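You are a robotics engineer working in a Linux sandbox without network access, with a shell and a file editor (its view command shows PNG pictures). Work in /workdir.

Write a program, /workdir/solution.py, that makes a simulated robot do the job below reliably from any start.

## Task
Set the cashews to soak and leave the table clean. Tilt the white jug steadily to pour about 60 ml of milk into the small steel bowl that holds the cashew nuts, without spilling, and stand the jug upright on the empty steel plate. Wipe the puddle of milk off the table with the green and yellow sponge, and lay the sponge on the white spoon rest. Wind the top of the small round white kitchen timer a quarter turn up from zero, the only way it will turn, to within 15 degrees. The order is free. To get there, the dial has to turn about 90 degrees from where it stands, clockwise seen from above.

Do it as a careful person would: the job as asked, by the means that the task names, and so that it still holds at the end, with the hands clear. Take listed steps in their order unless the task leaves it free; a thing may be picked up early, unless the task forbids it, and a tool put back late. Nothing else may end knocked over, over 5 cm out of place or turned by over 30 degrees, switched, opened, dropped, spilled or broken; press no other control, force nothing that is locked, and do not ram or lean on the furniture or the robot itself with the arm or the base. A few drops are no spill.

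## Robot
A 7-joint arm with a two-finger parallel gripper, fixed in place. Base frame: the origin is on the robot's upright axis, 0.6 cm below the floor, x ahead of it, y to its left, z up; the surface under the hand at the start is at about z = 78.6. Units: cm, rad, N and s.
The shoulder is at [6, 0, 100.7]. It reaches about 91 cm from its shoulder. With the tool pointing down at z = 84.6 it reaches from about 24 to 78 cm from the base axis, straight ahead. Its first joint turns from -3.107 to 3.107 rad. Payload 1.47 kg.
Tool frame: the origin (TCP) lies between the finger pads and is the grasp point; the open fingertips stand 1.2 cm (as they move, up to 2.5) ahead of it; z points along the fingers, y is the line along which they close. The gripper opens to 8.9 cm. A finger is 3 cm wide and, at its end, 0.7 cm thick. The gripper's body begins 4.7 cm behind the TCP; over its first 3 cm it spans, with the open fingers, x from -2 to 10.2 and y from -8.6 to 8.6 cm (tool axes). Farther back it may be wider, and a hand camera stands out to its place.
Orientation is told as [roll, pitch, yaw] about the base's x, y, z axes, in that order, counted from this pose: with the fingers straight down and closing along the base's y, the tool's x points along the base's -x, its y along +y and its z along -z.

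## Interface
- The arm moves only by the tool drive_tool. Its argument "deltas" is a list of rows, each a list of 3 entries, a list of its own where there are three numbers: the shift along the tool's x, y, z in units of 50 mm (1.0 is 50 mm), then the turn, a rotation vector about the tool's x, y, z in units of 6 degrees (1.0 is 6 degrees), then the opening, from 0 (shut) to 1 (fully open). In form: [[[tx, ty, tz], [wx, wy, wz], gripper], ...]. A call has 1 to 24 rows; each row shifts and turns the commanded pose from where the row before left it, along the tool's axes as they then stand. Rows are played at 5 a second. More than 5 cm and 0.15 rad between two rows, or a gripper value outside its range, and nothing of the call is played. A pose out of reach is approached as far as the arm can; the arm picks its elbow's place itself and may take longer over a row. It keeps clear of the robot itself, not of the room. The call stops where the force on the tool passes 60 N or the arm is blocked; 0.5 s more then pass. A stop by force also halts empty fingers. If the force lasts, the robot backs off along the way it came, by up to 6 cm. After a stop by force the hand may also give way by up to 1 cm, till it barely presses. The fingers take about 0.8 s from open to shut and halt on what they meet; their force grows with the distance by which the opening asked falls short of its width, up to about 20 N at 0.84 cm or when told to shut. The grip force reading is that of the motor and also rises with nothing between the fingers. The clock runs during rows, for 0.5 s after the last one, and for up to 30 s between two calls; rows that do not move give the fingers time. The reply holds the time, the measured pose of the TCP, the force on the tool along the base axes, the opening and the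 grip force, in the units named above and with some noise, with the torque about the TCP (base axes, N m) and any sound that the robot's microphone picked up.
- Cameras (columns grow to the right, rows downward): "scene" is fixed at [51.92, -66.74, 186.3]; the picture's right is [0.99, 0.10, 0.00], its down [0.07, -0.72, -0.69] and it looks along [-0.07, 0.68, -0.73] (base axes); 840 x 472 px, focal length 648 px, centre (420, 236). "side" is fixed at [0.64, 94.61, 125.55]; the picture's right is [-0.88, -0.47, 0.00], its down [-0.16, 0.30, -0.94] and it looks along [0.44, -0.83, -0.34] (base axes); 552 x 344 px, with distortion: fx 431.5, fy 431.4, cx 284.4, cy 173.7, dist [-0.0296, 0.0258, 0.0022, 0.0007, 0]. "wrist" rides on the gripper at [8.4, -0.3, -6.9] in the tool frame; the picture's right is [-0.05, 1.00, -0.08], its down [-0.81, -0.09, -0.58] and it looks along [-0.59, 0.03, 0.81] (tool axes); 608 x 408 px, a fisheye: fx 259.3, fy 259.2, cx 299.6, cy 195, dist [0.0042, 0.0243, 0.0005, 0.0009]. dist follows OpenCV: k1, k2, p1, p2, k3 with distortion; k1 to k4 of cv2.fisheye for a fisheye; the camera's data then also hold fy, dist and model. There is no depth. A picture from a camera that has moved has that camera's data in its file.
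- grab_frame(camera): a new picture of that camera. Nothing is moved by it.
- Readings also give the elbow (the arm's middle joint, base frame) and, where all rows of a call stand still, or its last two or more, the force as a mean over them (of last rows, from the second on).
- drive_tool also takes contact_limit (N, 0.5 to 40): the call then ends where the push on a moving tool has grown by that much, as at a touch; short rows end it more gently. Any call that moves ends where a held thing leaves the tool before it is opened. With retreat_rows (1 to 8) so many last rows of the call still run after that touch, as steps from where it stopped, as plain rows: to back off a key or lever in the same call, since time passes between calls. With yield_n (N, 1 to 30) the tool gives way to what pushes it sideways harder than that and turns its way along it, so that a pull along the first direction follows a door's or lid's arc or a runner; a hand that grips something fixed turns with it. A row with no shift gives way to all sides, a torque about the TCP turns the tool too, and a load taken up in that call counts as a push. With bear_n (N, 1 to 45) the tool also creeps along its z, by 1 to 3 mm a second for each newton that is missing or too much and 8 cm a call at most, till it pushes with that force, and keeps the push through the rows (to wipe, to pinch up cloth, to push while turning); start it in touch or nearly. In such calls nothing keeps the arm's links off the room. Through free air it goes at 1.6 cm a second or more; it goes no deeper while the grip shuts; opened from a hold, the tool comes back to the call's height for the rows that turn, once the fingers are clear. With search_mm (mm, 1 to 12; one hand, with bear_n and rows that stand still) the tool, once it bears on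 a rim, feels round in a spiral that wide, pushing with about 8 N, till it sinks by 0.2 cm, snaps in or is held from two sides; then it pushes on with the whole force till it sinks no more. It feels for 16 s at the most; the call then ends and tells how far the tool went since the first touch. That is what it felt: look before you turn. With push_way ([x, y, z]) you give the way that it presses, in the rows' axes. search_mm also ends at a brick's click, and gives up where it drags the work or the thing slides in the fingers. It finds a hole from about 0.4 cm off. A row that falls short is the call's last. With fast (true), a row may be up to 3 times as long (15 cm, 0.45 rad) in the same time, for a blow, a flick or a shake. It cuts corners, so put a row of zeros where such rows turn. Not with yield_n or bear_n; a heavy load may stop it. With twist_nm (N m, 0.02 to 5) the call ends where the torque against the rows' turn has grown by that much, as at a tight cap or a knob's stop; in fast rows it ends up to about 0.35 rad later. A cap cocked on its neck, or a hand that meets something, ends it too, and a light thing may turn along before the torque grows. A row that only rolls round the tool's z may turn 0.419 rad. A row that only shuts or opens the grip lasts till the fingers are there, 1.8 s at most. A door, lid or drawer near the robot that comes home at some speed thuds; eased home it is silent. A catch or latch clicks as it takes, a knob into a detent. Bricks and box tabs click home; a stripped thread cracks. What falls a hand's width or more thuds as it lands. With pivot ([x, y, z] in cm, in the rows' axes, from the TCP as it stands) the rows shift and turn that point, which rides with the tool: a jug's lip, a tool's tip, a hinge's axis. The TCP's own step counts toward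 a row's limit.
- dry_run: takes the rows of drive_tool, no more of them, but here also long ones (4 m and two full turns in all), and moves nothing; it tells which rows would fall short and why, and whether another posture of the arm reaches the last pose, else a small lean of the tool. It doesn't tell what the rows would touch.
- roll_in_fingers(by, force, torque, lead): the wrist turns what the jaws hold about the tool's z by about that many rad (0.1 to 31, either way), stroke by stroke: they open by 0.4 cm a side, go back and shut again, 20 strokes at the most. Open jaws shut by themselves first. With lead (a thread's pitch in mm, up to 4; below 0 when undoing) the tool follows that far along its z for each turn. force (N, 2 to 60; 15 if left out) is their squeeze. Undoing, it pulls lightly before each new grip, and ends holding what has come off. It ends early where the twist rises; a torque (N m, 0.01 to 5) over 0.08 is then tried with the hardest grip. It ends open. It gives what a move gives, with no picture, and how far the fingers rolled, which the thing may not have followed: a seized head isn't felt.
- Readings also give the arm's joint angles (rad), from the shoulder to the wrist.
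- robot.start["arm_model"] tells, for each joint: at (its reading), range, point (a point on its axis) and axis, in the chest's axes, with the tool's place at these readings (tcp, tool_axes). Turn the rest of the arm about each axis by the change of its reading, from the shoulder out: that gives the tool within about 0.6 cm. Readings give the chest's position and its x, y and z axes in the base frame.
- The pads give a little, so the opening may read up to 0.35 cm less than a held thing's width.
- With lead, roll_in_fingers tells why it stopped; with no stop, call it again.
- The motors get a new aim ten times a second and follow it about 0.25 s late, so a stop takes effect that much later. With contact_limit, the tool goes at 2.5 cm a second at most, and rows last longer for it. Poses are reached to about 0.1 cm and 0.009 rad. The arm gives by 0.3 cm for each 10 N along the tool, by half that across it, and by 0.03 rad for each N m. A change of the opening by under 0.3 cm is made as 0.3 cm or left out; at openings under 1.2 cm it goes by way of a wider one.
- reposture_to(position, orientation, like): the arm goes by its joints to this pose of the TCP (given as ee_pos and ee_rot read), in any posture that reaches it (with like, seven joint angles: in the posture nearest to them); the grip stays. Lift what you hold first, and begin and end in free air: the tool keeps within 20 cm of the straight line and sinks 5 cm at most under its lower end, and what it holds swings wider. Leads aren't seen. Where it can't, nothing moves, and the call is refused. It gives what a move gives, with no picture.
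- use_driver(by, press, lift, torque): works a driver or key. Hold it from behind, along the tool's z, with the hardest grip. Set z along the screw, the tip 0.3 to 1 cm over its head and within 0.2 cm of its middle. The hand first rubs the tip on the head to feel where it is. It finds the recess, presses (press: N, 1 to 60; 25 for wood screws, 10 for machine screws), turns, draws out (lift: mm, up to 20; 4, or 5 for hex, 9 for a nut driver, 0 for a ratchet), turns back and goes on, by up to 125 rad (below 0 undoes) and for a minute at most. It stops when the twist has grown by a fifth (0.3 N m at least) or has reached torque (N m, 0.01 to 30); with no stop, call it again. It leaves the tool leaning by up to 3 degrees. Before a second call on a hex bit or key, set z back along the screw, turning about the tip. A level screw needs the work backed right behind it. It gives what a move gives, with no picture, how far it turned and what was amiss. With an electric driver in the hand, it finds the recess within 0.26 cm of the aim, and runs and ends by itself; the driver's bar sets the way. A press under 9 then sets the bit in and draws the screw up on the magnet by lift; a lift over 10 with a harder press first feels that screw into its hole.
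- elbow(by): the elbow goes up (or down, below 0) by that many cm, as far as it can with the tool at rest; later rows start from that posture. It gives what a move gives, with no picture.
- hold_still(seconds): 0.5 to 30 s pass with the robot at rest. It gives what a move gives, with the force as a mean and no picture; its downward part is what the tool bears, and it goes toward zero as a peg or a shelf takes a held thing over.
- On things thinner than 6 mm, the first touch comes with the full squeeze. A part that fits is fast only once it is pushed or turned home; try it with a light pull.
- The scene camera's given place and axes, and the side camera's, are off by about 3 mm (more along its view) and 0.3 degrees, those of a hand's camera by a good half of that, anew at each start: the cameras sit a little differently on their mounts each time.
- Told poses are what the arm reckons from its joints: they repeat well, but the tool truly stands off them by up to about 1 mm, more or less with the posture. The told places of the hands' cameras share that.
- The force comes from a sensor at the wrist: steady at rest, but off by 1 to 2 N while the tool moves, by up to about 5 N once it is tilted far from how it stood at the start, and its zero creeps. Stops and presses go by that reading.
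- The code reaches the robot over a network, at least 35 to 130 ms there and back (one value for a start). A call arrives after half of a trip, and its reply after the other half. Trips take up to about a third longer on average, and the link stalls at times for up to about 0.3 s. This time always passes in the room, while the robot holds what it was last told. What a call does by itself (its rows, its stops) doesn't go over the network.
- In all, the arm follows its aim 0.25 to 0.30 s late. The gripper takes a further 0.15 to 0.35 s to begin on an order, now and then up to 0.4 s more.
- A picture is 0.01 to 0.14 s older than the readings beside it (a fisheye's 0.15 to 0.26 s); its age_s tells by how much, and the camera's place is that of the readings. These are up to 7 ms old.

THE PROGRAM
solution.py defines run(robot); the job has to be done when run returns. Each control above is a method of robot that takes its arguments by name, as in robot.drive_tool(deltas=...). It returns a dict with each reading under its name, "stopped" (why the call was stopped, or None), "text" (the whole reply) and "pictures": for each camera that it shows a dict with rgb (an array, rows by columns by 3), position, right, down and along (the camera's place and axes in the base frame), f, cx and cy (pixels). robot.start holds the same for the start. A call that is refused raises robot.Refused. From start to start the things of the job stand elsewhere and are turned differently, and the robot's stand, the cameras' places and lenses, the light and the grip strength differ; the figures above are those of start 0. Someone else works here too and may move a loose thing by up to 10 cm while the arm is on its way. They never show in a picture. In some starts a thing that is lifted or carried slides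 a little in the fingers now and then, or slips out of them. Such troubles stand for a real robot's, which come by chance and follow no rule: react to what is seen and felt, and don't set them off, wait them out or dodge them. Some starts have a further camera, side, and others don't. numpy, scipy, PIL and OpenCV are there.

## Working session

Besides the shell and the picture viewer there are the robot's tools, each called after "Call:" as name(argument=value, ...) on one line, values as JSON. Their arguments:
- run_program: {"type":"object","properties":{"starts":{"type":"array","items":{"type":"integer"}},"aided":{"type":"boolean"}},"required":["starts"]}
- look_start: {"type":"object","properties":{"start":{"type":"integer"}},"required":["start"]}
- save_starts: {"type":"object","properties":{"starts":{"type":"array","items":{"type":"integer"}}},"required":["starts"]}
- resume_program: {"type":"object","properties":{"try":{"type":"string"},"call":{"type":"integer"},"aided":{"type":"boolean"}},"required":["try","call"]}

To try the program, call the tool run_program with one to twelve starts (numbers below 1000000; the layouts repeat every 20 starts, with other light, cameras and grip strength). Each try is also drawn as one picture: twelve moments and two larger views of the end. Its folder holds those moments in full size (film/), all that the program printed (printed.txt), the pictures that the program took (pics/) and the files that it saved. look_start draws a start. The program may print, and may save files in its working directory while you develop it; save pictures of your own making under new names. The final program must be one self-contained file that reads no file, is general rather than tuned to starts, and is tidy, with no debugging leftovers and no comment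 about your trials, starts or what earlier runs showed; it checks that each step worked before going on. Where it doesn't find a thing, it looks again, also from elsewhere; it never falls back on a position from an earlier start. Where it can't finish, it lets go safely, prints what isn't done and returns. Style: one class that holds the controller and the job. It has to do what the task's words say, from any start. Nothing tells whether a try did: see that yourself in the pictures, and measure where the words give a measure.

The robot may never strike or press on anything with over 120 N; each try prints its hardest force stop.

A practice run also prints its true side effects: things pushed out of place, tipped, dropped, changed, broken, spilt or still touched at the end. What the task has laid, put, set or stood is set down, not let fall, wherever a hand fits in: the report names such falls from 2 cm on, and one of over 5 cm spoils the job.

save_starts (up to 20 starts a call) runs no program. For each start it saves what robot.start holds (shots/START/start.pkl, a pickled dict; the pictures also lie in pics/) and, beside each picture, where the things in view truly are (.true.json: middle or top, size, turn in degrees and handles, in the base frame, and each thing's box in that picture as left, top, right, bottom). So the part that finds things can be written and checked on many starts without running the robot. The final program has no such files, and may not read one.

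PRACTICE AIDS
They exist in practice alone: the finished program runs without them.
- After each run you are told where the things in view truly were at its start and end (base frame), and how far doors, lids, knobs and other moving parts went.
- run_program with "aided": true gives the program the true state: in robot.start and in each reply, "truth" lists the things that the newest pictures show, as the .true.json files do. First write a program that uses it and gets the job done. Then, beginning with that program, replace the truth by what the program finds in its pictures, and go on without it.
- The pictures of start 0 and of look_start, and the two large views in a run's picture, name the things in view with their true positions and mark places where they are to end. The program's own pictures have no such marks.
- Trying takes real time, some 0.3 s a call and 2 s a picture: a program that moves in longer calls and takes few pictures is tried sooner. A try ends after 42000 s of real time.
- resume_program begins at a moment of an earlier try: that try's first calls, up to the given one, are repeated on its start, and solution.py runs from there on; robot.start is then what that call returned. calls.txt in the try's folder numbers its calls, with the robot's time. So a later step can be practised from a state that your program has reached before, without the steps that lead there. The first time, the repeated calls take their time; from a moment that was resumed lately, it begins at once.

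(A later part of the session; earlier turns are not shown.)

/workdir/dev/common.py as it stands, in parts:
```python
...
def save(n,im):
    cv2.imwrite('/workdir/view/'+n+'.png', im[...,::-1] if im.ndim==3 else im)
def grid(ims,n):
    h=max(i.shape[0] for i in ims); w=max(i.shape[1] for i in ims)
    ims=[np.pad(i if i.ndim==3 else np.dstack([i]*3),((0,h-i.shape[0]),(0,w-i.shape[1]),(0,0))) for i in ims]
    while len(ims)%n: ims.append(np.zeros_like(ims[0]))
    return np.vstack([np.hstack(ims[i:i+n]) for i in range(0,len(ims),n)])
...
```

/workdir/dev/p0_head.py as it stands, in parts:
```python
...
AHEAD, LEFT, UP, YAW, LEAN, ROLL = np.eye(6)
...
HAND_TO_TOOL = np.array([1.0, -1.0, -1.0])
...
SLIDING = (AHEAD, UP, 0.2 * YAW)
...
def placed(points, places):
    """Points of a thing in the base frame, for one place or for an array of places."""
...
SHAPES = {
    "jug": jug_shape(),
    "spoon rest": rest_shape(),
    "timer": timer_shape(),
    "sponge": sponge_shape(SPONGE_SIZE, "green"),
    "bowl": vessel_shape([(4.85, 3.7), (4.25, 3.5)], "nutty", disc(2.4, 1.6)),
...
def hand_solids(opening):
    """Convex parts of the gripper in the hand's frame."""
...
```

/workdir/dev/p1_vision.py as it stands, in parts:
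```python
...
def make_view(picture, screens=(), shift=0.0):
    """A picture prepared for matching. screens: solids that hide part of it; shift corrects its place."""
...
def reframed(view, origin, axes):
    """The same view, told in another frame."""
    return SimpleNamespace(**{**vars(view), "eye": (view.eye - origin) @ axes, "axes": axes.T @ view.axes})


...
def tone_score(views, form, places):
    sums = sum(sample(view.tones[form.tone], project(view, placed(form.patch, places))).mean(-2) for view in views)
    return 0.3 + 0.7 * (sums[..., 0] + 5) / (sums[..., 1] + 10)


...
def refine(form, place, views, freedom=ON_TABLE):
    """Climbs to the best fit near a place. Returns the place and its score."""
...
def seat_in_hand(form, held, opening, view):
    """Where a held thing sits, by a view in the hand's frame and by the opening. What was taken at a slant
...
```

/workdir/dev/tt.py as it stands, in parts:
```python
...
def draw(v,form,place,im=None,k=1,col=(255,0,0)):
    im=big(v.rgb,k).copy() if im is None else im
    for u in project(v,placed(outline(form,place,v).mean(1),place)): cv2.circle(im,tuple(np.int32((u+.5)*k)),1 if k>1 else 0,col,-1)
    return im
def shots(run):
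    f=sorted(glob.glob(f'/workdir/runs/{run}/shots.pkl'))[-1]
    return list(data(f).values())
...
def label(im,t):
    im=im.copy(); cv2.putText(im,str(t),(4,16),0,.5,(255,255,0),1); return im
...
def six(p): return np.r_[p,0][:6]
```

```bash
cd /workdir/dev; cat dbg.py; cat tt.py; cat t21.py; cat ends.py; ls /workdir; ls /workdir/tries 2>/dev/null | tail -15
```

```text
# ======================= dev only
import pickle, traceback, time
LOG=[]; SHOTS=[]
def log(*a):
    LOG.append(' '.join(str(np.round(np.float64(x),2).tolist()) if isinstance(x,(np.ndarray,float,np.floating)) else str(x) for x in a))
class Dev(Cook):
    T={}
    def tr(self,reply):
        tr=reply.get('truth'); now={}
        for t in ((tr['things'] if isinstance(tr,dict) else tr) if tr else []):
            o=self.T.get(t['name'])
            if o and t['name'] not in('cashew','plantain slice') and apart(o['centre'],t['centre'])>(1.2 if t['name'] in('dial','kitchen timer') else .6) and not (getattr(self,'held',None) and self.held.name in t['name']):
                log('  !!MOVED',t['name'],o['centre'],t['centre'],o.get('yaw'),t.get('yaw'),'hand',self.pose)
            self.T[t['name']]=now[t['name']]=t
        return now
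    def note(self,reply):
        self.reply=reply
        if reply.get('stopped') and 'as much as was asked' not in reply['stopped']: log('  !!stopped',reply['stopped'],reply['ee_pos'],reply['contact_force'],reply['opening'],reply['grip_force'])
        if reply.get('sound'): log('  sound',reply['sound'])
        r=super().note(reply); self.tr(reply)
        return r
    def picture(self,camera):
        self.note(self.robot.hold_still(seconds=0.5))
        o=self.robot.grab_frame(camera=camera); now=self.tr(o); p=o['pictures'][camera]
        q=dict(p); q['rgb']=cv2.imencode('.png',p['rgb'])[1]; q['tool']=(self.pose[:3],self.axes*HAND_TO_TOOL); q['pose']=self.pose; q['opening']=self.opening; q['truth']=dict(self.T); q['now']=now
        q['tag']=len(SHOTS); q['by']=[f.name for f in traceback.extract_stack() if hasattr(Cook,f.name)][2:-1]; q['shift']=self.camera_shift[camera].copy(); q['places']={k:v.copy() for k,v in self.places.items()}; q['puddle']=self.puddle; q['table']=self.table
        q['held']=self.held and dict(vars(self.held)); q['joints']=self.joints; SHOTS.append(q)
        return p
    def follow(self,poses,**k):
        super().follow(poses,**k); e=self.pose-poses[-1]; e[3]=wrap(e[3])
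        if np.abs(e*(1,1,1,15,15,15)).max()>.45 and not 0<self.wound: log('  off',e,self.joints,k,self.reply['contact_force'])
        if (np.minimum(self.joints-self.arm.low,self.arm.high-self.joints)<.08).any(): log('  limit',self.joints)
    def inhand(self):
        t=self.T.get({'jug':'milk jug'}.get(self.held.name,self.held.name)) if self.held else None
        return ('true-est',np.array(t['centre'])-placed([[1.83,0,5] if self.held.name=='jug' else [0,0,1.58]],self.held_place())[0],t.get('tilt'),'est',np.degrees(self.held_place()[4:]),'fit',getattr(self,'lastfit',None)) if t else ('fit',getattr(self,'lastfit',None))
    def fit_in_hand(self):
        self.lastfit=super().fit_in_hand(); return self.lastfit
    def track(self,name,views):
        r=super().track(name,views); self.sc=refine(self.shapes[name],self.places[name],views)[1]; self.cam='w' if views[0].fisheye else 'S'; return r
def traced(name):
    f=getattr(Dev,name)
    def g(self,*a,**k):
        args=[x for x in a if isinstance(x,(str,float,int))]
        try: r=f(self,*a,**k)
        except (RuntimeError,LookupError) as e: log(self.reply['clock'],name,*args,'!!RAISED',repr(e)); raise
        except Exception as e: log(self.reply['clock'],name,*args,'!!BUG',traceback.format_exc()); raise
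        x=[]
        if name=='first_look': x=[sorted(set(GOOD_FIT)-set(self.places)),self.puddle is None,self.table]
        if name=='track': x=[self.places.get(a[0])[:4],self.sc,self.cam]
        if name in('check_hold','lift'): x=[self.held.place,'op',self.opening,self.reply['grip_force'],*self.inhand()]
        if name in('touch_down',): x=[self.pose[2]-self.table,self.reply['contact_force'],self.opening,self.reply['grip_force']]
        if name=='align_scene_camera': x=['milk',self.milk,'table',self.table,self.T.get('steel serving plate',{}).get('foot_top_z'),self.camera_shift['scene']]
        if name=='carry': x=[self.pose-self.table*UP,'q',self.joints]
        if name=='read_dial': x=[np.degrees(self.wound),'true',self.T.get('dial',{}).get('now'),self.T.get('kitchen timer',{}).get('yaw'),self.T.get('dial',{}).get('centre')]
        if name=='feel_down': x=[self.pose[2]-self.table,self.reply['contact_force'],'true',self.pose[2]-self.T.get('steel serving plate',{}).get('foot_top_z',[0])[0]]
        if name=='grip_jug': x=[self.pose[2]-self.table,self.opening,self.grip_force,self.reply['contact_force']]
        log(self.reply['clock'],'#%d'%(len(SHOTS)-1),name,*args,'->',r if isinstance(r,(float,np.floating,bool,np.bool_)) else '',*x)
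        return r
    g.__name__=name; setattr(Dev,name,g)
for n in 'first_look seek_puddle track check_hold lift touch_down align_scene_camera bring_jug_to_bowl carry pour_milk soak_cashews stand_jug find_puddle rub_puddle wipe_puddle lay_sponge read_dial feel_down grip_jug turn_dial wind_timer withdraw recover'.split():
    if hasattr(Dev,n): traced(n)
def run(robot):
    try: Dev(robot).work()
    finally:
        open('log.txt','w').write('\n'.join(LOG)+'\n'); pickle.dump(SHOTS,open('shots.pkl','wb'))
from common import *
import time
exec(open('/workdir/dev/p0_head.py').read()+open('/workdir/dev/p1_vision.py').read()+open('/workdir/dev/p2_arm.py').read())
def mk(p,shift=np.zeros(3)):
    t,R=p['tool']; F=R*HAND_TO_TOOL
    return make_view(p,[s@F.T+t for s in hand_solids(p['opening'])],F@shift if p.get('model')=='fisheye' else 0)
def tp(T):
    P={k:np.r_[v,0,0] for k,v in poses(T).items()}
    if 'rest' in P: r=P.pop('rest'); P['spoon rest']=r+5.1*heading(r[3])
    if 'yellow bowl' in T: P['yellow bowl']=np.r_[T['yellow bowl']['centre'][:2],P['jug'][2],0,0,0]
    return P
def calib(D):
    V=[reframed(make_view(D[k]),D[k]['tool'][0],D[k]['tool'][1]*HAND_TO_TOOL) for k in ('survey0','survey1','survey2')]
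    p,s=refine(pads_shape(),np.zeros(6),V,ANY_HEIGHT); return -p[:3]
def draw(v,form,place,im=None,k=1,col=(255,0,0)):
    im=big(v.rgb,k).copy() if im is None else im
    for u in project(v,placed(outline(form,place,v).mean(1),place)): cv2.circle(im,tuple(np.int32((u+.5)*k)),1 if k>1 else 0,col,-1)
    return im
def shots(run):
    f=sorted(glob.glob(f'/workdir/runs/{run}/shots.pkl'))[-1]
    return list(data(f).values())
def vw(p): return mk(p,p['shift'])
def label(im,t):
    im=im.copy(); cv2.putText(im,str(t),(4,16),0,.5,(255,255,0),1); return im
def vh(p,shift=None):
    t,R=p['tool']; F=R*HAND_TO_TOOL
    return make_view(p,[x@F.T+t for x in hand_solids(p['opening'])+([placed(s,p['held']['place']) for s in SHAPES[p['held']['name']].solids] if p['held'] else [])],F@(p['shift'] if shift is None else shift))
def six(p): return np.r_[p,0][:6]
from t20 import *
for i,(run,p) in enumerate(D):
    if i%2!=int(sys.argv[1]): continue
    v,n,pts,own,taken,guess=prep(p); t0=time.time()
    give=(.13 if abs(taken[5])<.1 else -.1) if n=='jug' else 6.35-p['opening']
    a=seat_in_hand(SHAPES[n],SimpleNamespace(name=n,place=taken,taken=taken,give=give),p['opening'],v)
    e=np.linalg.norm(placed(own,a)-pts,axis=1).max()
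    if e>.6: print(i,run,p['tag'],n,p['opening'],'e %.1f'%e,np.round(a,2).tolist(),'%.2f'%refine(SHAPES[n],a,[v],SLIDING)[1],flush=True)
from common import *
import sys
def label(im,t):
    im=im.copy(); cv2.putText(im,str(t),(4,16),0,.5,(255,255,0),1); return im
out=[]
k=float(sys.argv[1]); n=int(sys.argv[2])
for d in sorted(sum((glob.glob(f'/workdir/runs/{p}*') for p in sys.argv[3:]),[])):
    F=sorted(glob.glob(d+'/film/*'))
    if F: out.append(label(big(rd(F[-1])[140:320,130:400],k),d.split('/')[-1]))
save('a',grid(out[:20],n))
if len(out)>20: save('b',grid(out[20:40],n))
dev
pics
runs
shots
solution.py
start0
view
```

```bash
cd /workdir/runs; ls | tail -14; cat 035_start97/printed.txt; grep -n "check_hold\|lift\|RAISED\|touch_down\|grip_jug\|pour_milk" 035_start97/log.txt | cut -c1-230
```

```text
034_start86
034_start88
035_start100
035_start89
035_start90
035_start91
035_start92
035_start93
035_start94
035_start95
035_start96
035_start97
035_start98
035_start99
soak_cashews: the jug has slid in the fingers
soak_cashews: the jug has slid in the fingers
soak_cashews: the jug has slid in the fingers
soak_cashews: the jug has slid in the fingers
poured 63 ml
wound the timer to 94 degrees
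all done
7:62.1 #9 grip_jug ->  6.05 7.24 27.7 [-0.8, 0.4, 1.6]
8:64.9 #10 check_hold -> True [0.05, 0.03, -9.17, -0.11, -0.01, 0.0] op 6.12 28.0 fit [0.05, 0.03, -9.17, -0.11, -0.01, 0.0]
9:66.5 #11 check_hold -> False [0.05, 0.03, -9.17, -0.11, -0.01, 0.0] op 6.12 27.9 fit [0.05, 0.03, -9.17, -0.11, -0.01, 0.0]
10:68.3 #11 touch_down ->  8.99 [0.2, 0.2, -2.4] 6.12 28.1
11:71.8 lift jug !!RAISED RuntimeError('the jug has slid in the fingers')
12:71.8 pour_milk !!RAISED RuntimeError('the jug has slid in the fingers')
13:71.8 soak_cashews !!RAISED RuntimeError('the jug has slid in the fingers')
18:98.9 #15 grip_jug ->  6.11 7.24 28.3 [0.3, 0.0, 0.0]
19:101.7 #16 check_hold -> True [0.13, -0.05, -9.01, -0.19, 0.03, -0.0] op 6.09 27.9 fit [0.13, -0.05, -9.01, -0.19, 0.03, -0.0]
20:103.2 #17 check_hold -> False [0.13, -0.05, -9.01, -0.19, 0.03, -0.0] op 6.09 28.1 fit [0.13, -0.05, -9.01, -0.19, 0.03, -0.0]
21:105.1 #17 touch_down ->  8.94 [-0.1, 0.3, -0.5] 6.09 27.5
22:108.6 lift jug !!RAISED RuntimeError('the jug has slid in the fingers')
23:108.6 pour_milk !!RAISED RuntimeError('the jug has slid in the fingers')
24:108.6 soak_cashews !!RAISED RuntimeError('the jug has slid in the fingers')
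29:140.7 #21 grip_jug ->  6.01 7.56 27.3 [0.6, 0.2, 3.0]
30:143.4 #22 check_hold -> True [2.82, -0.53, -6.81, -0.29, 0.44, -0.16] op 7.56 27.4 fit [2.82, -0.53, -6.81, -0.29, 0.44, -0.16]
31:145.6 #23 check_hold -> False [2.82, -0.53, -6.81, -0.29, 0.44, -0.16] op 7.56 27.5 fit [2.86, -0.53, -6.81, -0.29, 0.44, -0.16]
32:151.4 #23 touch_down ->  6.49 [0.1, 1.3, -3.0] 7.56 27.2
33:155.1 lift jug !!RAISED RuntimeError('the jug has slid in the fingers')
34:155.1 pour_milk !!RAISED RuntimeError('the jug has slid in the fingers')
35:155.1 soak_cashews !!RAISED RuntimeError('the jug has slid in the fingers')
40:187.6 #27 grip_jug ->  5.99 7.56 27.2 [1.0, 0.4, 4.1]
41:190.3 #28 check_hold -> False [0.05, -0.66, -5.98, -0.19, 0.05, -0.21] op 7.56 27.7 fit [0.05, -0.53, -6.06, -0.22, 0.05, -0.17]
42:190.3 #28 lift jug ->  [0.05, -0.66, -5.98, -0.19, 0.05, -0.21] op 7.56 27.7 fit [0.05, -0.53, -6.06, -0.22, 0.05, -0.17]
46:204.4 #30 check_hold -> True [1.55, -0.93, -7.22, 0.07, 0.37, -0.3] op 7.56 27.3 fit [1.55, -0.93, -7.22, 0.07, 0.37, -0.3]
48:214.2 #31 check_hold -> True [-0.35, -0.53, -5.61, -0.21, -0.02, -0.17] op 7.56 27.6 fit [-0.35, -0.53, -5.61, -0.21, -0.02, -0.17]
49:219.3 #31 touch_down ->  6.12 [0.8, 0.4, -3.0] 7.56 27.5
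50:223.2 bring_jug_to_bowl 1.04 !!RAISED RuntimeError('the jug has slid in the fingers')
51:223.2 pour_milk !!RAISED RuntimeError('the jug has slid in the fingers')
52:223.2 soak_cashews !!RAISED RuntimeError('the jug has slid in the fingers')
57:255.2 #35 grip_jug ->  5.91 7.63 27.1 [1.1, 0.6, 2.9]
58:258.0 #36 check_hold -> False [0.07, -0.72, -5.88, -0.19, 0.04, -0.22] op 7.56 27.3 fit [-0.01, -0.58, -5.44, -0.19, 0.04, -0.17]
59:258.0 #36 lift jug ->  [0.07, -0.72, -5.88, -0.19, 0.04, -0.22] op 7.56 27.3 fit [-0.01, -0.58, -5.44, -0.19, 0.04, -0.17]
63:272.2 #38 check_hold -> False [0.07, -0.72, -5.88, -0.19, 0.04, -0.22] op 7.56 27.7 fit [0.11, -0.58, -5.68, -0.21, 0.04, -0.17]
66:278.8 #40 check_hold -> False [0.07, -0.72, -5.88, -0.19, 0.04, -0.22] op 7.56 27.8 fit [0.15, -0.63, -5.56, -0.21, 0.04, -0.19]
67:288.1 #40 pour_milk -> 
70:297.5 #42 check_hold -> True [0.15, -0.49, -5.96, -0.2, 0.04, -0.15] op 7.56 27.4 fit [0.15, -0.49, -5.96, -0.2, 0.04, -0.15]
71:302.0 #42 touch_down ->  6.5 [1.0, 0.3, -2.8] 7.56 27.8
80:350.6 #52 check_hold -> False [-0.14, 0.03, -2.98, -0.0, 0.0, -0.0] op 4.72 7.1 fit [-0.06, 0.03, -3.26, -0.03, 0.0, -0.0]
81:350.6 #52 lift sponge ->  [-0.14, 0.03, -2.98, -0.0, 0.0, -0.0] op 4.72 7.1 fit [-0.06, 0.03, -3.26, -0.03, 0.0, -0.0]
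83:358.0 #54 check_hold -> False [-0.14, 0.03, -2.98, -0.0, 0.0, -0.0] op 4.72 6.9 fit [0.02, 0.03, -3.22, 0.02, 0.0, -0.0]
84:362.9 #55 touch_down ->  3.13 [0.2, 0.5, 1.1] 4.76 7.4
92:391.4 #58 check_hold -> False [-0.14, 0.03, -2.98, -0.0, 0.0, -0.0] op 4.72 7.0 fit [0.02, 0.03, -3.26, 0.01, 0.0, -0.0]
93:395.7 #58 touch_down ->  4.55 [-0.2, 0.5, 0.6] 4.76 7.0
```

```bash
cd /workdir/dev; cat common.py; cat t20.py
```

```text
import pickle, json, numpy as np, cv2, glob, os
def load(s):
    return pickle.load(open(f'/workdir/shots/{s}/start.pkl','rb'))
def truth(s):
    d={}
    for c in ('side','wrist','scene'):
        f=f'/workdir/shots/{s}/pics/000_{c}.true.json'
        if os.path.exists(f):
            for t in json.load(open(f))['things']: d[t['name']]=t
    return d
def save(n,im):
    cv2.imwrite('/workdir/view/'+n+'.png', im[...,::-1] if im.ndim==3 else im)
def grid(ims,n):
    h=max(i.shape[0] for i in ims); w=max(i.shape[1] for i in ims)
    ims=[np.pad(i if i.ndim==3 else np.dstack([i]*3),((0,h-i.shape[0]),(0,w-i.shape[1]),(0,0))) for i in ims]
    while len(ims)%n: ims.append(np.zeros_like(ims[0]))
    return np.vstack([np.hstack(ims[i:i+n]) for i in range(0,len(ims),n)])
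def rd(f): return cv2.imread(f)[...,::-1].copy()
def pic(f):
    d=json.load(open(f.replace('.png','.json')))
    for k in ('position','right','down','along','dist'):
        if k in d: d[k]=np.array(d[k],float)
    d['rgb']=rd(f); return d
def pics(run,cam='wrist'):
    return sorted(glob.glob(f'/workdir/runs/{run}*/pics/*_{cam}.png'),key=lambda f:int(os.path.basename(f).split('_')[0]))
def big(im,k): return cv2.resize(im,None,fx=k,fy=k,interpolation=cv2.INTER_CUBIC if k>1 else cv2.INTER_AREA)
def project(cam,P):
    d=np.asarray(P,float)-cam['position']
    x,y,z=d@cam['right'],d@cam['down'],d@cam['along']
    if cam.get('model')=='fisheye':
        r=np.hypot(x,y)+1e-9; t=np.arctan2(r,z); k=cam['dist']; t2=t*t
        s=t*(1+t2*(k[0]+t2*(k[1]+t2*(k[2]+t2*k[3]))))/r
        u,v=x*s,y*s
    else:
        z=np.maximum(z,1e-3); u,v=x/z,y/z
        if 'dist' in cam:
            k1,k2,p1,p2,k3=cam['dist']; r=u*u+v*v; g=1+r*(k1+r*(k2+r*k3))
            u,v=u*g+2*p1*u*v+p2*(r+2*u*u),v*g+p1*(r+2*v*v)+2*p2*u*v
    return np.stack([cam['f']*u+cam['cx'],cam.get('fy',cam['f'])*v+cam['cy']],-1)
def plane(cam,o,ex,ey,xr,yr,res):
    X,Y=np.meshgrid(np.arange(xr[0],xr[1],res),np.arange(yr[1],yr[0],-res))
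    P=np.array(o)+X[...,None]*np.array(ex)+Y[...,None]*np.array(ey)
    uv=project(cam,P).astype(np.float32)
    return cv2.remap(cam['rgb'],uv[...,0],uv[...,1],cv2.INTER_CUBIC)
def ticks(im,xr,yr,res):
    im=im.copy()
    for x in range(int(np.ceil(xr[0])),int(xr[1])+1):
        for y in range(int(np.ceil(yr[0])),int(yr[1])+1):
            cv2.circle(im,(int(round((x-xr[0])/res)),int(round((yr[1]-y)/res))),1 if x%5 or y%5 else 3,(255,0,0),-1)
    return im
def data(f):
    D={}
    for p in pickle.load(open(f,'rb')):
        p['rgb']=cv2.imdecode(p['rgb'],1)
        for k in ('position','right','down','along'): p[k]=np.array(p[k],float)
        D[p['tag']]=p
    return D
def datas(pat='0*'):
    return sorted(glob.glob(f'/workdir/runs/{pat}/data.pkl'))
def poses(T):
    z=T['milk jug']['foot_top_z'][0] if 'steel serving plate' not in T else T['steel serving plate']['foot_top_z'][0]; o={}
    j=T['milk jug']; a=np.radians(j['yaw']); o['jug']=np.array([j['centre'][0]-1.83*np.cos(a),j['centre'][1]-1.83*np.sin(a),z,a])
    for k,n in (('bowl','cashew bowl'),('plate','steel serving plate'),('timer','dial'),('puddle','puddle'),('rest','spoon rest')):
        if n in T: o[k]=np.array([*T[n]['centre'][:2],z,np.radians(T[n].get('yaw',0))])
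    t=T['sponge']; k=np.array(t['corners'])[:,:2]
    e=k[1]-k[0] if np.linalg.norm(k[1]-k[0])>np.linalg.norm(k[2]-k[1]) else k[2]-k[1]
    o['sponge']=np.array([*t['centre'][:2],z,np.arctan2(e[1],e[0])])
    return o
def top(p,pose,h,xr,yr,res):
    a=pose[3]; return plane(p,pose[:3]+[0,0,h],[np.cos(a),np.sin(a),0],[-np.sin(a),np.cos(a),0],xr,yr,res)
from tt import *
import sys
D=pickle.load(open('held.pkl','rb'))
def prep(p):
    p=dict(p); p['rgb']=cv2.imdecode(p['rgb'],1); t,R=p['tool']; F=R*HAND_TO_TOOL
    v=reframed(make_view(p,[x@F.T+t for x in hand_solids(p['opening'])],F@p['shift']),t,F)
    n=p['held']['name']; T=p['now'][{'jug':'milk jug'}.get(n,n)]
    pts=(np.array([T['centre']]+(T['handles'] if n=='jug' else []))-t)@F
    own=[[1.83,0,5],[7.13,0,6.3]] if n=='jug' else [[0,0,1.58]]
    taken=six(p['held'].get('taken',-(6.1 if n=='jug' else 3.0)*UP))
    return v,n,pts,own,taken,six(p['held']['place'])
def fit(form,views,guess,taken):
    seats, freedom = [taken], SLIDING
    if abs(taken[5]) > 0.1:
        seats, freedom = [taken, taken * (1 - LEFT - ROLL)], (*SLIDING, taken * (LEFT + ROLL))
    slides = [seat + x * AHEAD - drop * UP for seat, x, drop in product(seats, (0, -1, 1), (0, 1.2, 2.4, 3.6, 4.8))
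              if form.posts[0, 2] + taken[2] - drop > -2.0]
    a = best_of(refine(form, start, views, freedom) for start in [guess]+slides)
    tips=[]
    for lean,drop in product((-.8,-.55,-.3,.3),(0.6,1.8,3.0,4.2)):
        s=seats[-1]-drop*UP; d=-1.8-s[2]
        tips.append(s+lean*LEAN+d*(np.sin(lean)*AHEAD+(1-np.cos(lean))*UP))
    b = best_of(refine(form, start, views, (*freedom, 0.2 * LEAN+1.4*AHEAD)) for start in tips)
    return a,b
if __name__=='__main__':
  R=[]
  for i,(run,p) in enumerate(D):
    if i%2!=int(sys.argv[1]): continue
    v,n,pts,own,taken,guess=prep(p); t0=time.time()
    a,b=fit(SHAPES[n],[v],taken,taken)
    e=[np.linalg.norm(placed(own,q[0])-pts,axis=1).max() for q in (a,b)]
    print(i,run,p['tag'],n,p['opening'],'up %.2f e %.1f'%(a[1],e[0]),np.round(a[0],1),'tip %.2f e %.1f'%(b[1],e[1]),np.round(b[0],2),'%.1fs'%(time.time()-t0),flush=True)
```

```bash
cd /workdir/dev; cat > t31.py <<'E'
from tt import *
S=shots('035_start97')
ims=[]
for k,before in ((22,None),(28,None),(30,None),(31,None),(36,None),(42,None)):
    p=S[k]; t,R=p['tool']; F=R*HAND_TO_TOOL
    v=reframed(make_view(p,[x@F.T+t for x in hand_solids(p['opening'])],F@p['shift']),t,F)
    h=SimpleNamespace(**p['held']); form=SHAPES['jug']
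    fr=(*SLIDING,h.taken*(LEFT+ROLL))
    a,sa=refine(form,h.taken,[v],fr)
    b=seat_in_hand(form,h,p['opening'],v); sb=refine(form,b,[v],SLIDING)[1]
    print(k,'taken fit',np.round(a,2),'%.2f'%sa,'tone %.2f'%tone_score([v],form,a),'| seat',np.round(b,2),'%.2f'%sb,'tone %.2f'%tone_score([v],form,b))
    im=draw(v,form,a,k=1,col=(0,255,0)); im=draw(v,form,b,im,1,(255,0,0)); ims.append(label(im,k))
save('a',grid(ims,3))
E
python t31.py
```

```text
22 taken fit [ 0.   -0.47 -5.95 -0.19  0.05 -0.14] 0.35 tone 0.92 | seat [ 2.82 -0.53 -6.81 -0.29  0.44 -0.16] 0.37 tone 0.95
28 taken fit [ 0.05 -0.53 -6.06 -0.22  0.05 -0.17] 0.37 tone 0.94 | seat [ 0.05 -0.53 -6.06 -0.22  0.05 -0.17] 0.35 tone 0.94
30 taken fit [ 0.17 -0.45 -5.9  -0.2   0.05 -0.14] 0.37 tone 0.92 | seat [ 1.55 -0.93 -7.22  0.07  0.37 -0.3 ] 0.38 tone 0.99
31 taken fit [-0.27 -0.37 -6.18 -0.19  0.05 -0.12] 0.37 tone 0.92 | seat [-0.35 -0.53 -5.61 -0.21 -0.02 -0.17] 0.49 tone 0.87
36 taken fit [-0.29 -0.4  -6.2  -0.18  0.04 -0.12] 0.33 tone 0.93 | seat [-0.01 -0.58 -5.44 -0.19  0.04 -0.17] 0.34 tone 0.81
42 taken fit [ 0.15 -0.49 -5.96 -0.2   0.04 -0.15] 0.45 tone 0.98 | seat [ 0.15 -0.49 -5.96 -0.2   0.04 -0.15] 0.46 tone 0.98
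```

View /workdir/view/a.png

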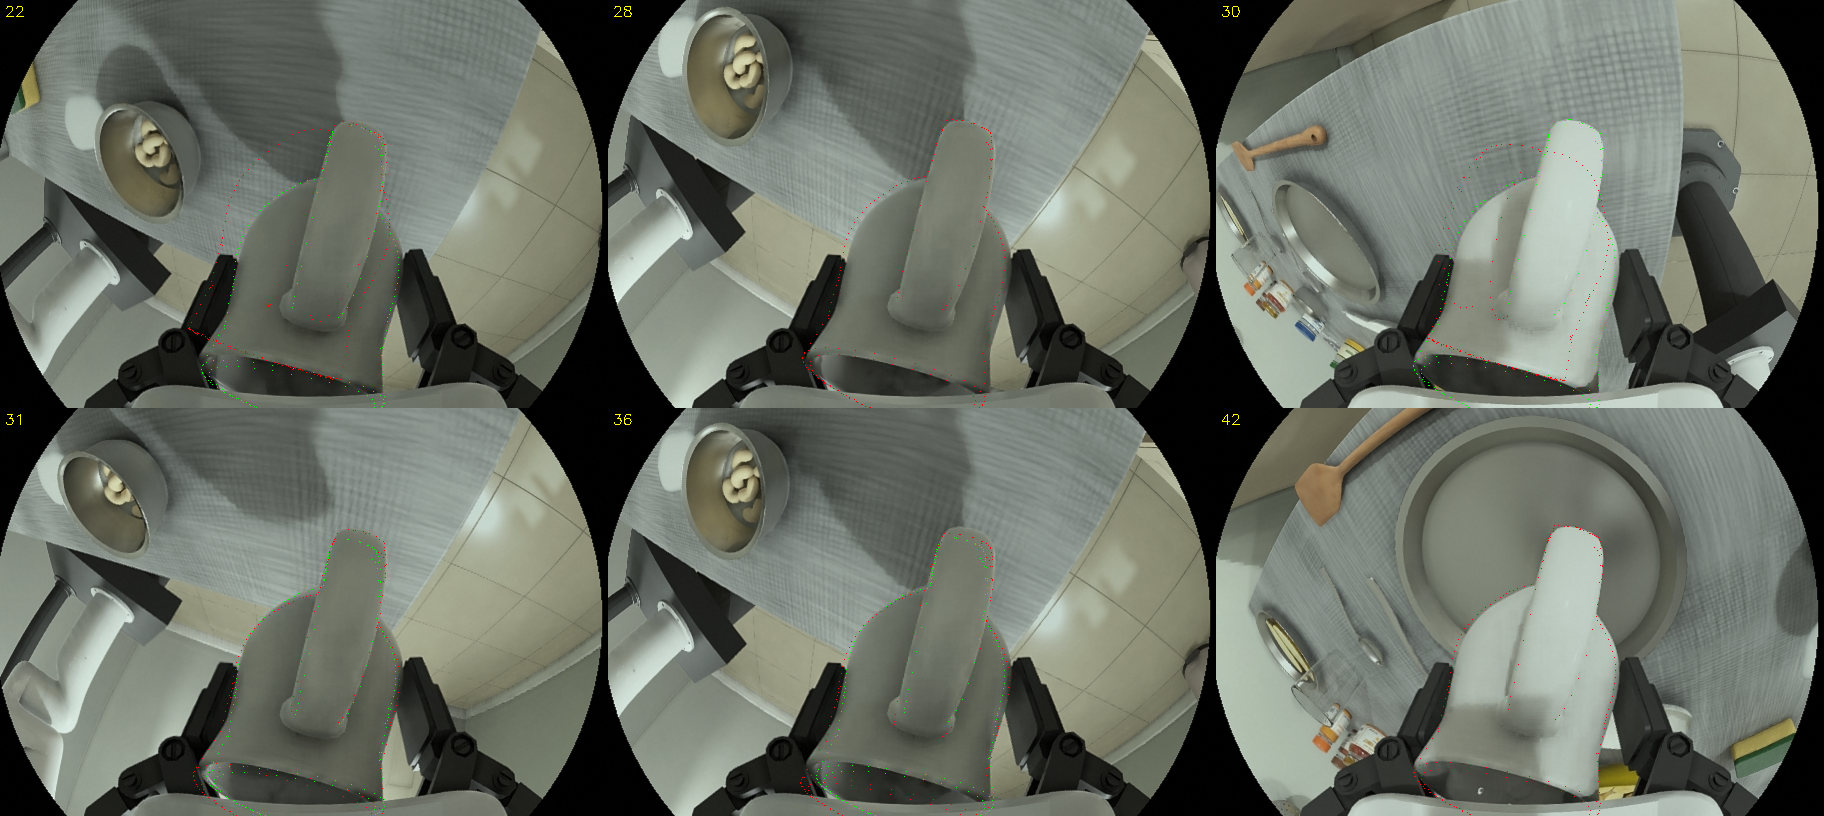

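```bash
cd /workdir/dev; cat > t32.py <<'E'
from t20 import *
for i,(run,p) in enumerate(D):
    n=p['held']['name']
    if n!='jug': continue
    t,R=p['tool']; F=R*HAND_TO_TOOL
    T=p['now']['milk jug']
    pts=(np.array([T['centre']]+T['handles'])-t)@F
    d=pts[1]-pts[0]; lean=np.arctan2(d[2],np.hypot(d[0],d[1]))-np.arctan2(1.3,5.3)
    tk=six(p['held'].get('taken',-6.1*UP))
    e=np.linalg.norm(placed([[1.83,0,5],[7.13,0,6.3]],tk)-pts,axis=1).max()
    if e>.6: print(i,run,p['tag'],'op',p['opening'],p['held'].get('opening'),'lean %.2f'%lean,'moved %.1f'%e,'slant %.2f'%tk[5],np.round(pts[0],1))
print(len(D))
E
python t32.py; cd ../runs; grep -H "check_hold -> True" 02[5-9]*/log.txt 03*/log.txt | cut -c1-150
```

```text
27 013_start52 12 op 6.11 None lean 0.01 moved 3.1 slant -0.00 [ 1.1  0.3 -4.1]
59 015_start52 19 op 6.85 7.07 lean -0.00 moved 1.0 slant 0.00 [ 1.7 -0.1 -2.1]
60 015_start52 21 op 6.85 6.85 lean 0.00 moved 1.1 slant 0.00 [ 1.8 -0.  -2.2]
92 016_start60 10 op 5.88 7.21 lean 0.00 moved 3.9 slant 0.00 [-0.4 -0.1 -4.3]
93 016_start60 12 op 5.88 5.88 lean -0.01 moved 3.9 slant 0.00 [-0.5 -0.1 -4.3]
94 016_start60 13 op 5.88 5.88 lean -0.01 moved 3.9 slant 0.00 [-0.5 -0.1 -4.3]
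95 016_start60 18 op 6.15 7.21 lean -0.00 moved 3.1 slant 0.00 [ 1.7 -0.  -4.2]
96 016_start60 20 op 6.15 6.15 lean 0.02 moved 3.1 slant 0.00 [ 1.8 -0.  -4.2]
97 016_start60 21 op 6.15 6.15 lean 0.02 moved 3.1 slant 0.00 [ 1.8 -0.  -4.2]
100 016_start60 30 op 7.04 7.21 lean -0.03 moved 0.8 slant 0.00 [ 1.6 -0.  -1.8]
101 016_start60 32 op 7.04 7.04 lean -0.02 moved 0.8 slant 0.00 [ 1.7 -0.  -1.9]
173 017_start69 10 op 6.16 7.15 lean 0.01 moved 2.8 slant 0.00 [ 1.8  0.  -4. ]
174 017_start69 11 op 6.16 6.16 lean 0.01 moved 2.8 slant 0.00 [ 1.8  0.  -4. ]
175 017_start69 16 op 6.16 7.2 lean 0.02 moved 2.9 slant 0.00 [ 1.8  0.  -4. ]
176 017_start69 17 op 6.16 6.16 lean 0.02 moved 2.9 slant 0.00 [ 1.8  0.  -4. ]
177 017_start69 22 op 6.16 7.2 lean 0.02 moved 2.9 slant 0.00 [ 1.8  0.1 -4.1]
178 017_start69 23 op 6.16 6.16 lean 0.02 moved 2.9 slant 0.00 [ 1.8  0.1 -4.1]
179 017_start69 28 op 6.16 7.15 lean 0.01 moved 2.8 slant 0.00 [ 1.8  0.2 -4. ]
180 017_start69 29 op 6.16 6.16 lean 0.01 moved 2.8 slant 0.00 [ 1.8  0.2 -4. ]
181 017_start69 34 op 6.05 7.2 lean 0.00 moved 3.2 slant 0.00 [ 1.8  0.4 -4. ]
182 017_start69 35 op 6.05 6.05 lean 0.00 moved 3.2 slant 0.00 [ 1.8  0.4 -4. ]
183 017_start69 40 op 6.05 7.15 lean 0.00 moved 3.1 slant 0.00 [ 1.7  0.4 -4. ]
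184 017_start69 41 op 6.05 6.05 lean -0.00 moved 3.1 slant 0.00 [ 1.7  0.4 -4. ]
185 017_start69 46 op 6.16 7.2 lean 0.02 moved 2.9 slant 0.00 [ 1.7  0.  -4.1]
186 017_start69 47 op 6.16 6.16 lean 0.02 moved 2.9 slant 0.00 [ 1.7  0.  -4.1]
187 017_start69 52 op 6.16 7.2 lean 0.02 moved 2.8 slant 0.00 [ 1.8  0.1 -4. ]
188 017_start69 53 op 6.16 6.16 lean 0.02 moved 2.8 slant 0.00 [ 1.8  0.1 -4. ]
189 017_start69 58 op 6.12 7.2 lean -0.00 moved 2.9 slant 0.00 [ 1.8  0.2 -4. ]
190 017_start69 59 op 6.12 6.12 lean -0.00 moved 2.9 slant 0.00 [ 1.8  0.2 -4. ]
191 017_start69 64 op 6.12 7.2 lean 0.01 moved 2.9 slant 0.00 [ 1.8 -0.1 -4. ]
192 017_start69 65 op 6.12 6.12 lean 0.01 moved 2.9 slant 0.00 [ 1.8 -0.1 -4. ]
193 017_start69 70 op 6.05 7.25 lean 0.00 moved 3.3 slant 0.00 [ 1.8  0.4 -4. ]
194 017_start69 71 op 6.05 6.05 lean 0.00 moved 3.3 slant 0.00 [ 1.8  0.4 -4. ]
195 017_start69 76 op 6.16 7.2 lean 0.01 moved 3.0 slant 0.00 [ 1.8  0.1 -4.1]
196 017_start69 77 op 6.16 6.16 lean 0.01 moved 3.0 slant 0.00 [ 1.8  0.1 -4.1]
197 017_start69 82 op 6.16 7.2 lean 0.02 moved 2.9 slant 0.00 [ 1.8  0.1 -4. ]
198 017_start69 83 op 6.16 6.16 lean 0.02 moved 2.9 slant 0.00 [ 1.8  0.1 -4. ]
199 017_start69 88 op 6.07 7.2 lean 0.02 moved 3.0 slant 0.00 [ 1.9  0.3 -4.1]
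200 017_start69 89 op 6.07 6.07 lean 0.02 moved 3.0 slant 0.00 [ 1.9  0.3 -4.1]
201 017_start69 94 op 6.16 7.2 lean 0.02 moved 2.9 slant 0.00 [ 1.8 -0.1 -4.1]
202 017_start69 95 op 6.16 6.16 lean 0.02 moved 2.9 slant 0.00 [ 1.8 -0.1 -4.1]
203 017_start69 100 op 6.16 7.2 lean 0.00 moved 2.9 slant 0.00 [ 1.9  0.1 -4. ]
204 017_start69 101 op 6.16 6.16 lean 0.00 moved 2.9 slant 0.00 [ 1.9  0.1 -4. ]
211 017_start70 15 op 7.0 7.28 lean -0.01 moved 0.8 slant 0.00 [ 1.8  0.1 -1.7]
212 017_start70 16 op 6.83 7.0 lean -0.04 moved 1.5 slant 0.00 [ 1.7  0.  -2.2]
213 017_start70 18 op 6.83 6.83 lean -0.04 moved 1.5 slant 0.00 [ 1.7 -0.  -2.3]
234 017_start74 15 op 7.0 7.24 lean -0.02 moved 0.9 slant 0.00 [ 1.6  0.1 -1.8]
235 017_start74 17 op 7.0 7.0 lean -0.02 moved 0.9 slant 0.00 [ 1.6 -0.  -1.8]
249 029_start70 15 op 7.04 7.21 lean -0.02 moved 0.6 slant 0.00 [ 1.8  0.1 -1.6]
250 029_start70 17 op 7.04 7.04 lean -0.02 moved 0.6 slant 0.00 [ 1.7 -0.1 -1.6]
255 029_start76 11 op 6.98 7.25 lean -0.02 moved 1.0 slant -0.00 [ 1.7  0.1 -1.9]
256 029_start76 13 op 6.79 6.98 lean -0.07 moved 1.8 slant -0.00 [ 1.7  0.  -2.5]
257 029_start76 14 op 6.79 6.79 lean -0.07 moved 1.9 slant -0.00 [ 1.7  0.  -2.5]
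258 029_start76 16 op 6.79 6.79 lean -0.06 moved 1.8 slant -0.00 [ 1.7 -0.  -2.5]
259 029_start76 18 op 6.67 6.79 lean -0.11 moved 2.4 slant -0.00 [ 1.7  0.1 -2.8]
260 029_start76 19 op 6.51 6.67 lean -0.10 moved 2.8 slant -0.00 [ 1.7  0.1 -3.3]
261 029_start76 20 op 6.51 6.51 lean -0.10 moved 2.8 slant -0.00 [ 1.7  0.1 -3.4]
262 029_start76 21 op 6.51 6.51 lean -0.11 moved 2.9 slant -0.00 [ 1.7  0.1 -3.3]
296 029_start80 15 op 7.08 7.08 lean -0.02 moved 0.7 slant -0.00 [ 1.8  0.  -1.6]
297 029_start80 17 op 7.08 7.08 lean -0.02 moved 0.7 slant -0.00 [ 1.7 -0.  -1.6]
305
028_start52/log.txt:102.2 #14 check_hold -> True [0.03, 0.07, -6.38, -0.21, 0.01, -0.0] op 7.04 28.3 true-est [-0.04, -0.07, 0.14] 30 est [30.1, 0.73]
028_start60/log.txt:189.4 #24 check_hold -> True [-0.07, -0.07, -3.43, 0.01, -0.01, -0.0] op 4.73 7.0 true-est [-0.07, 0.01, 0.04] None est [-0.11, -0
028_start69/log.txt:60.7 #10 check_hold -> True [0.06, -0.05, -8.9, -0.19, 0.0, 0.0] op 6.12 28.1 true-est [-0.03, -0.11, 0.05] 0 est [0.0, 0.0] fit [
028_start69/log.txt:143.2 #20 check_hold -> True [0.02, -0.59, -6.03, -0.2, 0.05, -0.15] op 7.47 27.9 true-est [-0.05, -0.1, -0.02] 30 est [30.67, 4.3
028_start70/log.txt:63.0 #11 check_hold -> True [-0.83, -0.03, -12.38, -0.17, 0.0, -0.0] op 5.85 16.5 true-est [-0.29, 0.13, 1.9] 45 est [-0.27, -0.05
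028_start70/log.txt:165.5 #21 check_hold -> True [-0.26, 0.06, -11.18, -0.25, -0.0, 0.0] op 6.97 20.0 true-est [0.03, 0.09, 3.57] 26 est [-0.33, -0.07
028_start70/log.txt:192.4 #25 check_hold -> True [-0.14, 0.06, -11.66, -0.27, -0.0, 0.0] op 6.77 19.8 true-est [-0.19, 0.17, 3.51] 27 est [-0.05, 0.0]
028_start70/log.txt:209.9 #27 check_hold -> True [-0.14, 0.06, -12.18, -0.31, -0.0, 0.0] op 6.49 19.8 true-est [-0.13, 0.29, 3.4] 27 est [0.07, -0.37]
028_start70/log.txt:213.3 #28 check_hold -> True [-0.06, 0.06, -13.42, -0.38, -0.0, 0.0] op 6.26 20.3 true-est [-0.1, 0.3, 4.09] 26 est [0.17, -0.2] f
028_start76/log.txt:72.0 #12 check_hold -> True [-0.02, -0.02, -10.42, -0.24, 0.0, 0.0] op 6.94 28.2 true-est [-0.13, 0.11, 2.78] 25 est [-0.06, -0.2]
028_start76/log.txt:82.1 #14 check_hold -> True [-0.74, -0.02, -10.46, -0.24, 0.0, 0.0] op 6.94 27.6 true-est [0.15, -0.65, 2.84] 25 est [0.07, -0.28]
028_start76/log.txt:91.4 #16 check_hold -> True [0.06, -0.02, -10.26, -0.24, 0.0, 0.0] op 6.94 28.1 true-est [0.04, 0.17, 2.59] 25 est [0.07, -0.28] f
028_start76/log.txt:105.0 #18 check_hold -> True [1.74, -0.02, -9.54, -0.18, 0.0, 0.0] op 6.86 28.7 true-est [-1.66, 1.17, 1.53] 29 est [0.46, 0.32] f
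028_start76/log.txt:109.6 #19 check_hold -> True [-0.1, -0.02, -10.78, -0.22, 0.0, 0.0] op 6.86 28.2 true-est [0.04, 0.13, 2.84] 30 est [-0.14, -0.15]
028_start76/log.txt:162.9 #28 check_hold -> True [1.98, -0.02, -10.06, 0.02, 0.0, 0.0] op 6.75 28.4 true-est [-2.1, 1.01, 1.66] 33 est [-0.14, 0.25] f
028_start76/log.txt:167.8 #29 check_hold -> True [-1.65, -0.02, -10.7, -0.19, -0.24, 0.0] op 6.75 27.9 true-est [0.23, -0.31, 2.9] 33 est [-14.12, -0.
028_start76/log.txt:249.4 #43 check_hold -> True [-1.93, -0.02, -11.62, -0.19, -0.24, 0.0] op 6.63 27.7 true-est [0.12, 0.52, 3.35] 24 est [-0.39, 0.0
028_start76/log.txt:430.9 #62 check_hold -> True [-2.17, -0.02, -12.86, -0.19, -0.24, 0.0] op 6.32 27.6 true-est [0.25, 0.54, 3.89] 26 est [-0.14, -0.
028_start77/log.txt:57.4 #10 check_hold -> True [0.03, 0.1, -7.95, -0.21, 0.01, -0.0] op 6.46 28.4 true-est [0.12, 0.05, 0.08] 0 est [-0.0, -0.01] fit
028_start77/log.txt:94.3 #16 check_hold -> True [0.09, -0.62, -5.55, -0.19, 0.05, -0.17] op 7.55 27.4 true-est [0.06, -0.01, -0.37] 2 est [-0.19, 2.84
028_start77/log.txt:105.0 #18 check_hold -> True [-0.19, -0.62, -6.15, -0.2, 0.05, -0.17] op 7.52 26.8 true-est [0.05, -0.27, 0.16] 1 est [0.1, 0.09] 
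028_start77/log.txt:136.6 #20 check_hold -> True [0.21, -0.65, -5.47, -0.2, 0.05, -0.18] op 7.52 27.3 true-est [-0.03, -0.19, -0.46] 29 est [29.47, -0
028_start77/log.txt:225.4 #32 check_hold -> True [-1.93, 0.11, -3.97, 0.01, -0.0, -0.0] op 4.83 6.7 true-est [-0.01, 2.23, 1.01] None est [0.12, -0.0]
028_start78/log.txt:280.9 #30 check_hold -> True [-0.24, -0.09, -6.4, -0.19, 0.0, -0.0] op 7.14 24.5 true-est [0.03, -0.15, 0.4] 0 est [0.12, -0.03] f
028_start80/log.txt:69.2 #11 check_hold -> True [0.02, -0.03, -12.93, -0.09, -0.0, -0.0] op 6.12 27.6 true-est [0.26, -0.14, 3.23] 28 est [0.01, 0.05]
029_start70/log.txt:92.3 #15 check_hold -> True [-0.09, 0.06, -6.84, 0.0, 0.0, 0.0] op 7.04 19.5 true-est [0.04, 0.04, 0.23] 1 est [0.11, -0.06] fit [
029_start76/log.txt:66.3 #11 check_hold -> True [-0.1, 0.01, -6.79, 0.0, 0.0, -0.0] op 6.98 27.9 true-est [0.01, 0.04, -0.1] 2 est [-0.0, -0.17] fit [
029_start76/log.txt:74.9 #13 check_hold -> True [-0.18, 0.01, -7.35, 0.01, 0.0, -0.0] op 6.79 28.0 true-est [0.02, -0.01, -0.13] 4 est [-0.06, 0.0] fi
029_start76/log.txt:105.4 #19 check_hold -> True [-0.22, 0.01, -7.99, 0.02, 0.0, -0.0] op 6.51 27.5 true-est [0.03, -0.1, -0.35] 7 est [0.12, 0.11] fi
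029_start76/log.txt:253.0 #43 check_hold -> True [0.01, -0.03, -6.57, -0.0, 0.0, 0.0] op 7.14 28.2 true-est [-0.05, -0.02, 0.08] 1 est [0.11, -0.11] f
029_start77/log.txt:180.5 #33 check_hold -> True [0.51, 0.03, -2.6, 0.02, -0.0, -0.0] op 4.83 6.9 true-est [-0.11, -0.08, -0.15] None est [-0.11, -0.0
031_start85/log.txt:68.8 #11 check_hold -> True [-0.0, -0.03, -8.9, -0.09, -0.05, 0.0] op 6.16 23.3 true-est [0.11, -0.03, -0.1] 5 est [-2.62, 0.0] fi
031_start85/log.txt:106.9 #17 check_hold -> True [-0.23, -0.11, -8.7, -0.02, -0.08, 0.0] op 6.2 24.4 true-est [0.16, -0.11, -0.18] 7 est [-4.58, 0.0] 
031_start85/log.txt:165.8 #26 check_hold -> True [-0.17, -0.65, -6.3, -0.23, 0.06, -0.18] op 7.48 23.1 true-est [0.11, -0.22, 0.31] 2 est [-0.34, 2.4]
031_start85/log.txt:182.5 #30 check_hold -> True [-5.54, -1.1, -7.56, -0.26, -0.86, -0.3] op 5.96 22.7 true-est [0.29, 0.64, 0.5] 17 est [-14.39, -7.7
031_start85/log.txt:333.7 #51 check_hold -> True [0.03, -0.69, -5.9, -0.19, 0.04, -0.18] op 7.52 23.5 true-est [0.11, 0.03, -0.06] 2 est [-0.7, 2.88] 
034_start86/log.txt:67.0 #11 check_hold -> True [-0.17, 0.0, -6.5, 0.01, -0.01, -0.0] op 7.11 28.2 true-est [0.03, 0.04, 0.04] 1 est [-0.92, -0.11] fi
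034_start88/log.txt:81.5 #12 check_hold -> True [-0.07, -0.02, -6.36, 0.01, -0.01, 0.0] op 7.18 21.9 true-est [0.01, -0.0, 0.09] 0 est [-0.23, -0.17] 
034_start88/log.txt:89.4 #13 check_hold -> True [-0.02, -0.02, -6.64, 0.0, -0.0, 0.0] op 6.98 22.1 true-est [0.06, -0.02, -0.19] 1 est [0.17, 0.23] fi
035_start90/log.txt:80.6 #12 check_hold -> True [-0.03, 0.04, -6.35, 0.0, -0.01, -0.0] op 7.07 27.7 fit [-0.03, 0.04, -6.35, 0.0, -0.01, -0.0]
035_start90/log.txt:85.2 #13 check_hold -> True [-0.37, 0.04, -6.77, 0.0, -0.06, -0.0] op 6.88 28.2 fit [-0.37, 0.04, -6.77, 0.0, -0.06, -0.0]
035_start92/log.txt:69.5 #11 check_hold -> True [-0.03, 0.06, -6.57, 0.01, -0.02, 0.01] op 7.0 20.9 fit [-0.03, 0.06, -6.57, 0.01, -0.02, 0.01]
035_start95/log.txt:66.6 #11 check_hold -> True [-1.39, -0.04, -6.99, 0.01, -0.24, 0.0] op 6.89 28.0 fit [-1.39, -0.04, -6.99, 0.01, -0.24, 0.0]
035_start95/log.txt:72.2 #12 check_hold -> True [-1.87, -0.04, -9.49, 0.07, -0.19, 0.0] op 6.07 27.8 fit [-1.87, -0.04, -9.49, 0.07, -0.19, 0.0]
035_start97/log.txt:64.9 #10 check_hold -> True [0.05, 0.03, -9.17, -0.11, -0.01, 0.0] op 6.12 28.0 fit [0.05, 0.03, -9.17, -0.11, -0.01, 0.0]
035_start97/log.txt:101.7 #16 check_hold -> True [0.13, -0.05, -9.01, -0.19, 0.03, -0.0] op 6.09 27.9 fit [0.13, -0.05, -9.01, -0.19, 0.03, -0.0]
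035_start97/log.txt:143.4 #22 check_hold -> True [2.82, -0.53, -6.81, -0.29, 0.44, -0.16] op 7.56 27.4 fit [2.82, -0.53, -6.81, -0.29, 0.44, -0.16]
035_start97/log.txt:204.4 #30 check_hold -> True [1.55, -0.93, -7.22, 0.07, 0.37, -0.3] op 7.56 27.3 fit [1.55, -0.93, -7.22, 0.07, 0.37, -0.3]
035_start97/log.txt:214.2 #31 check_hold -> True [-0.35, -0.53, -5.61, -0.21, -0.02, -0.17] op 7.56 27.6 fit [-0.35, -0.53, -5.61, -0.21, -0.02, -0.17
035_start97/log.txt:297.5 #42 check_hold -> True [0.15, -0.49, -5.96, -0.2, 0.04, -0.15] op 7.56 27.4 fit [0.15, -0.49, -5.96, -0.2, 0.04, -0.15]
035_start98/log.txt:65.8 #10 check_hold -> True [0.08, 0.03, -9.03, 0.16, 0.04, -0.0] op 6.08 27.9 fit [0.08, 0.03, -9.03, 0.16, 0.04, -0.0]
035_start98/log.txt:104.8 #16 check_hold -> True [-0.06, 0.02, -9.02, 0.09, 0.0, 0.0] op 6.12 27.7 fit [-0.06, 0.02, -9.02, 0.09, 0.0, 0.0]
```

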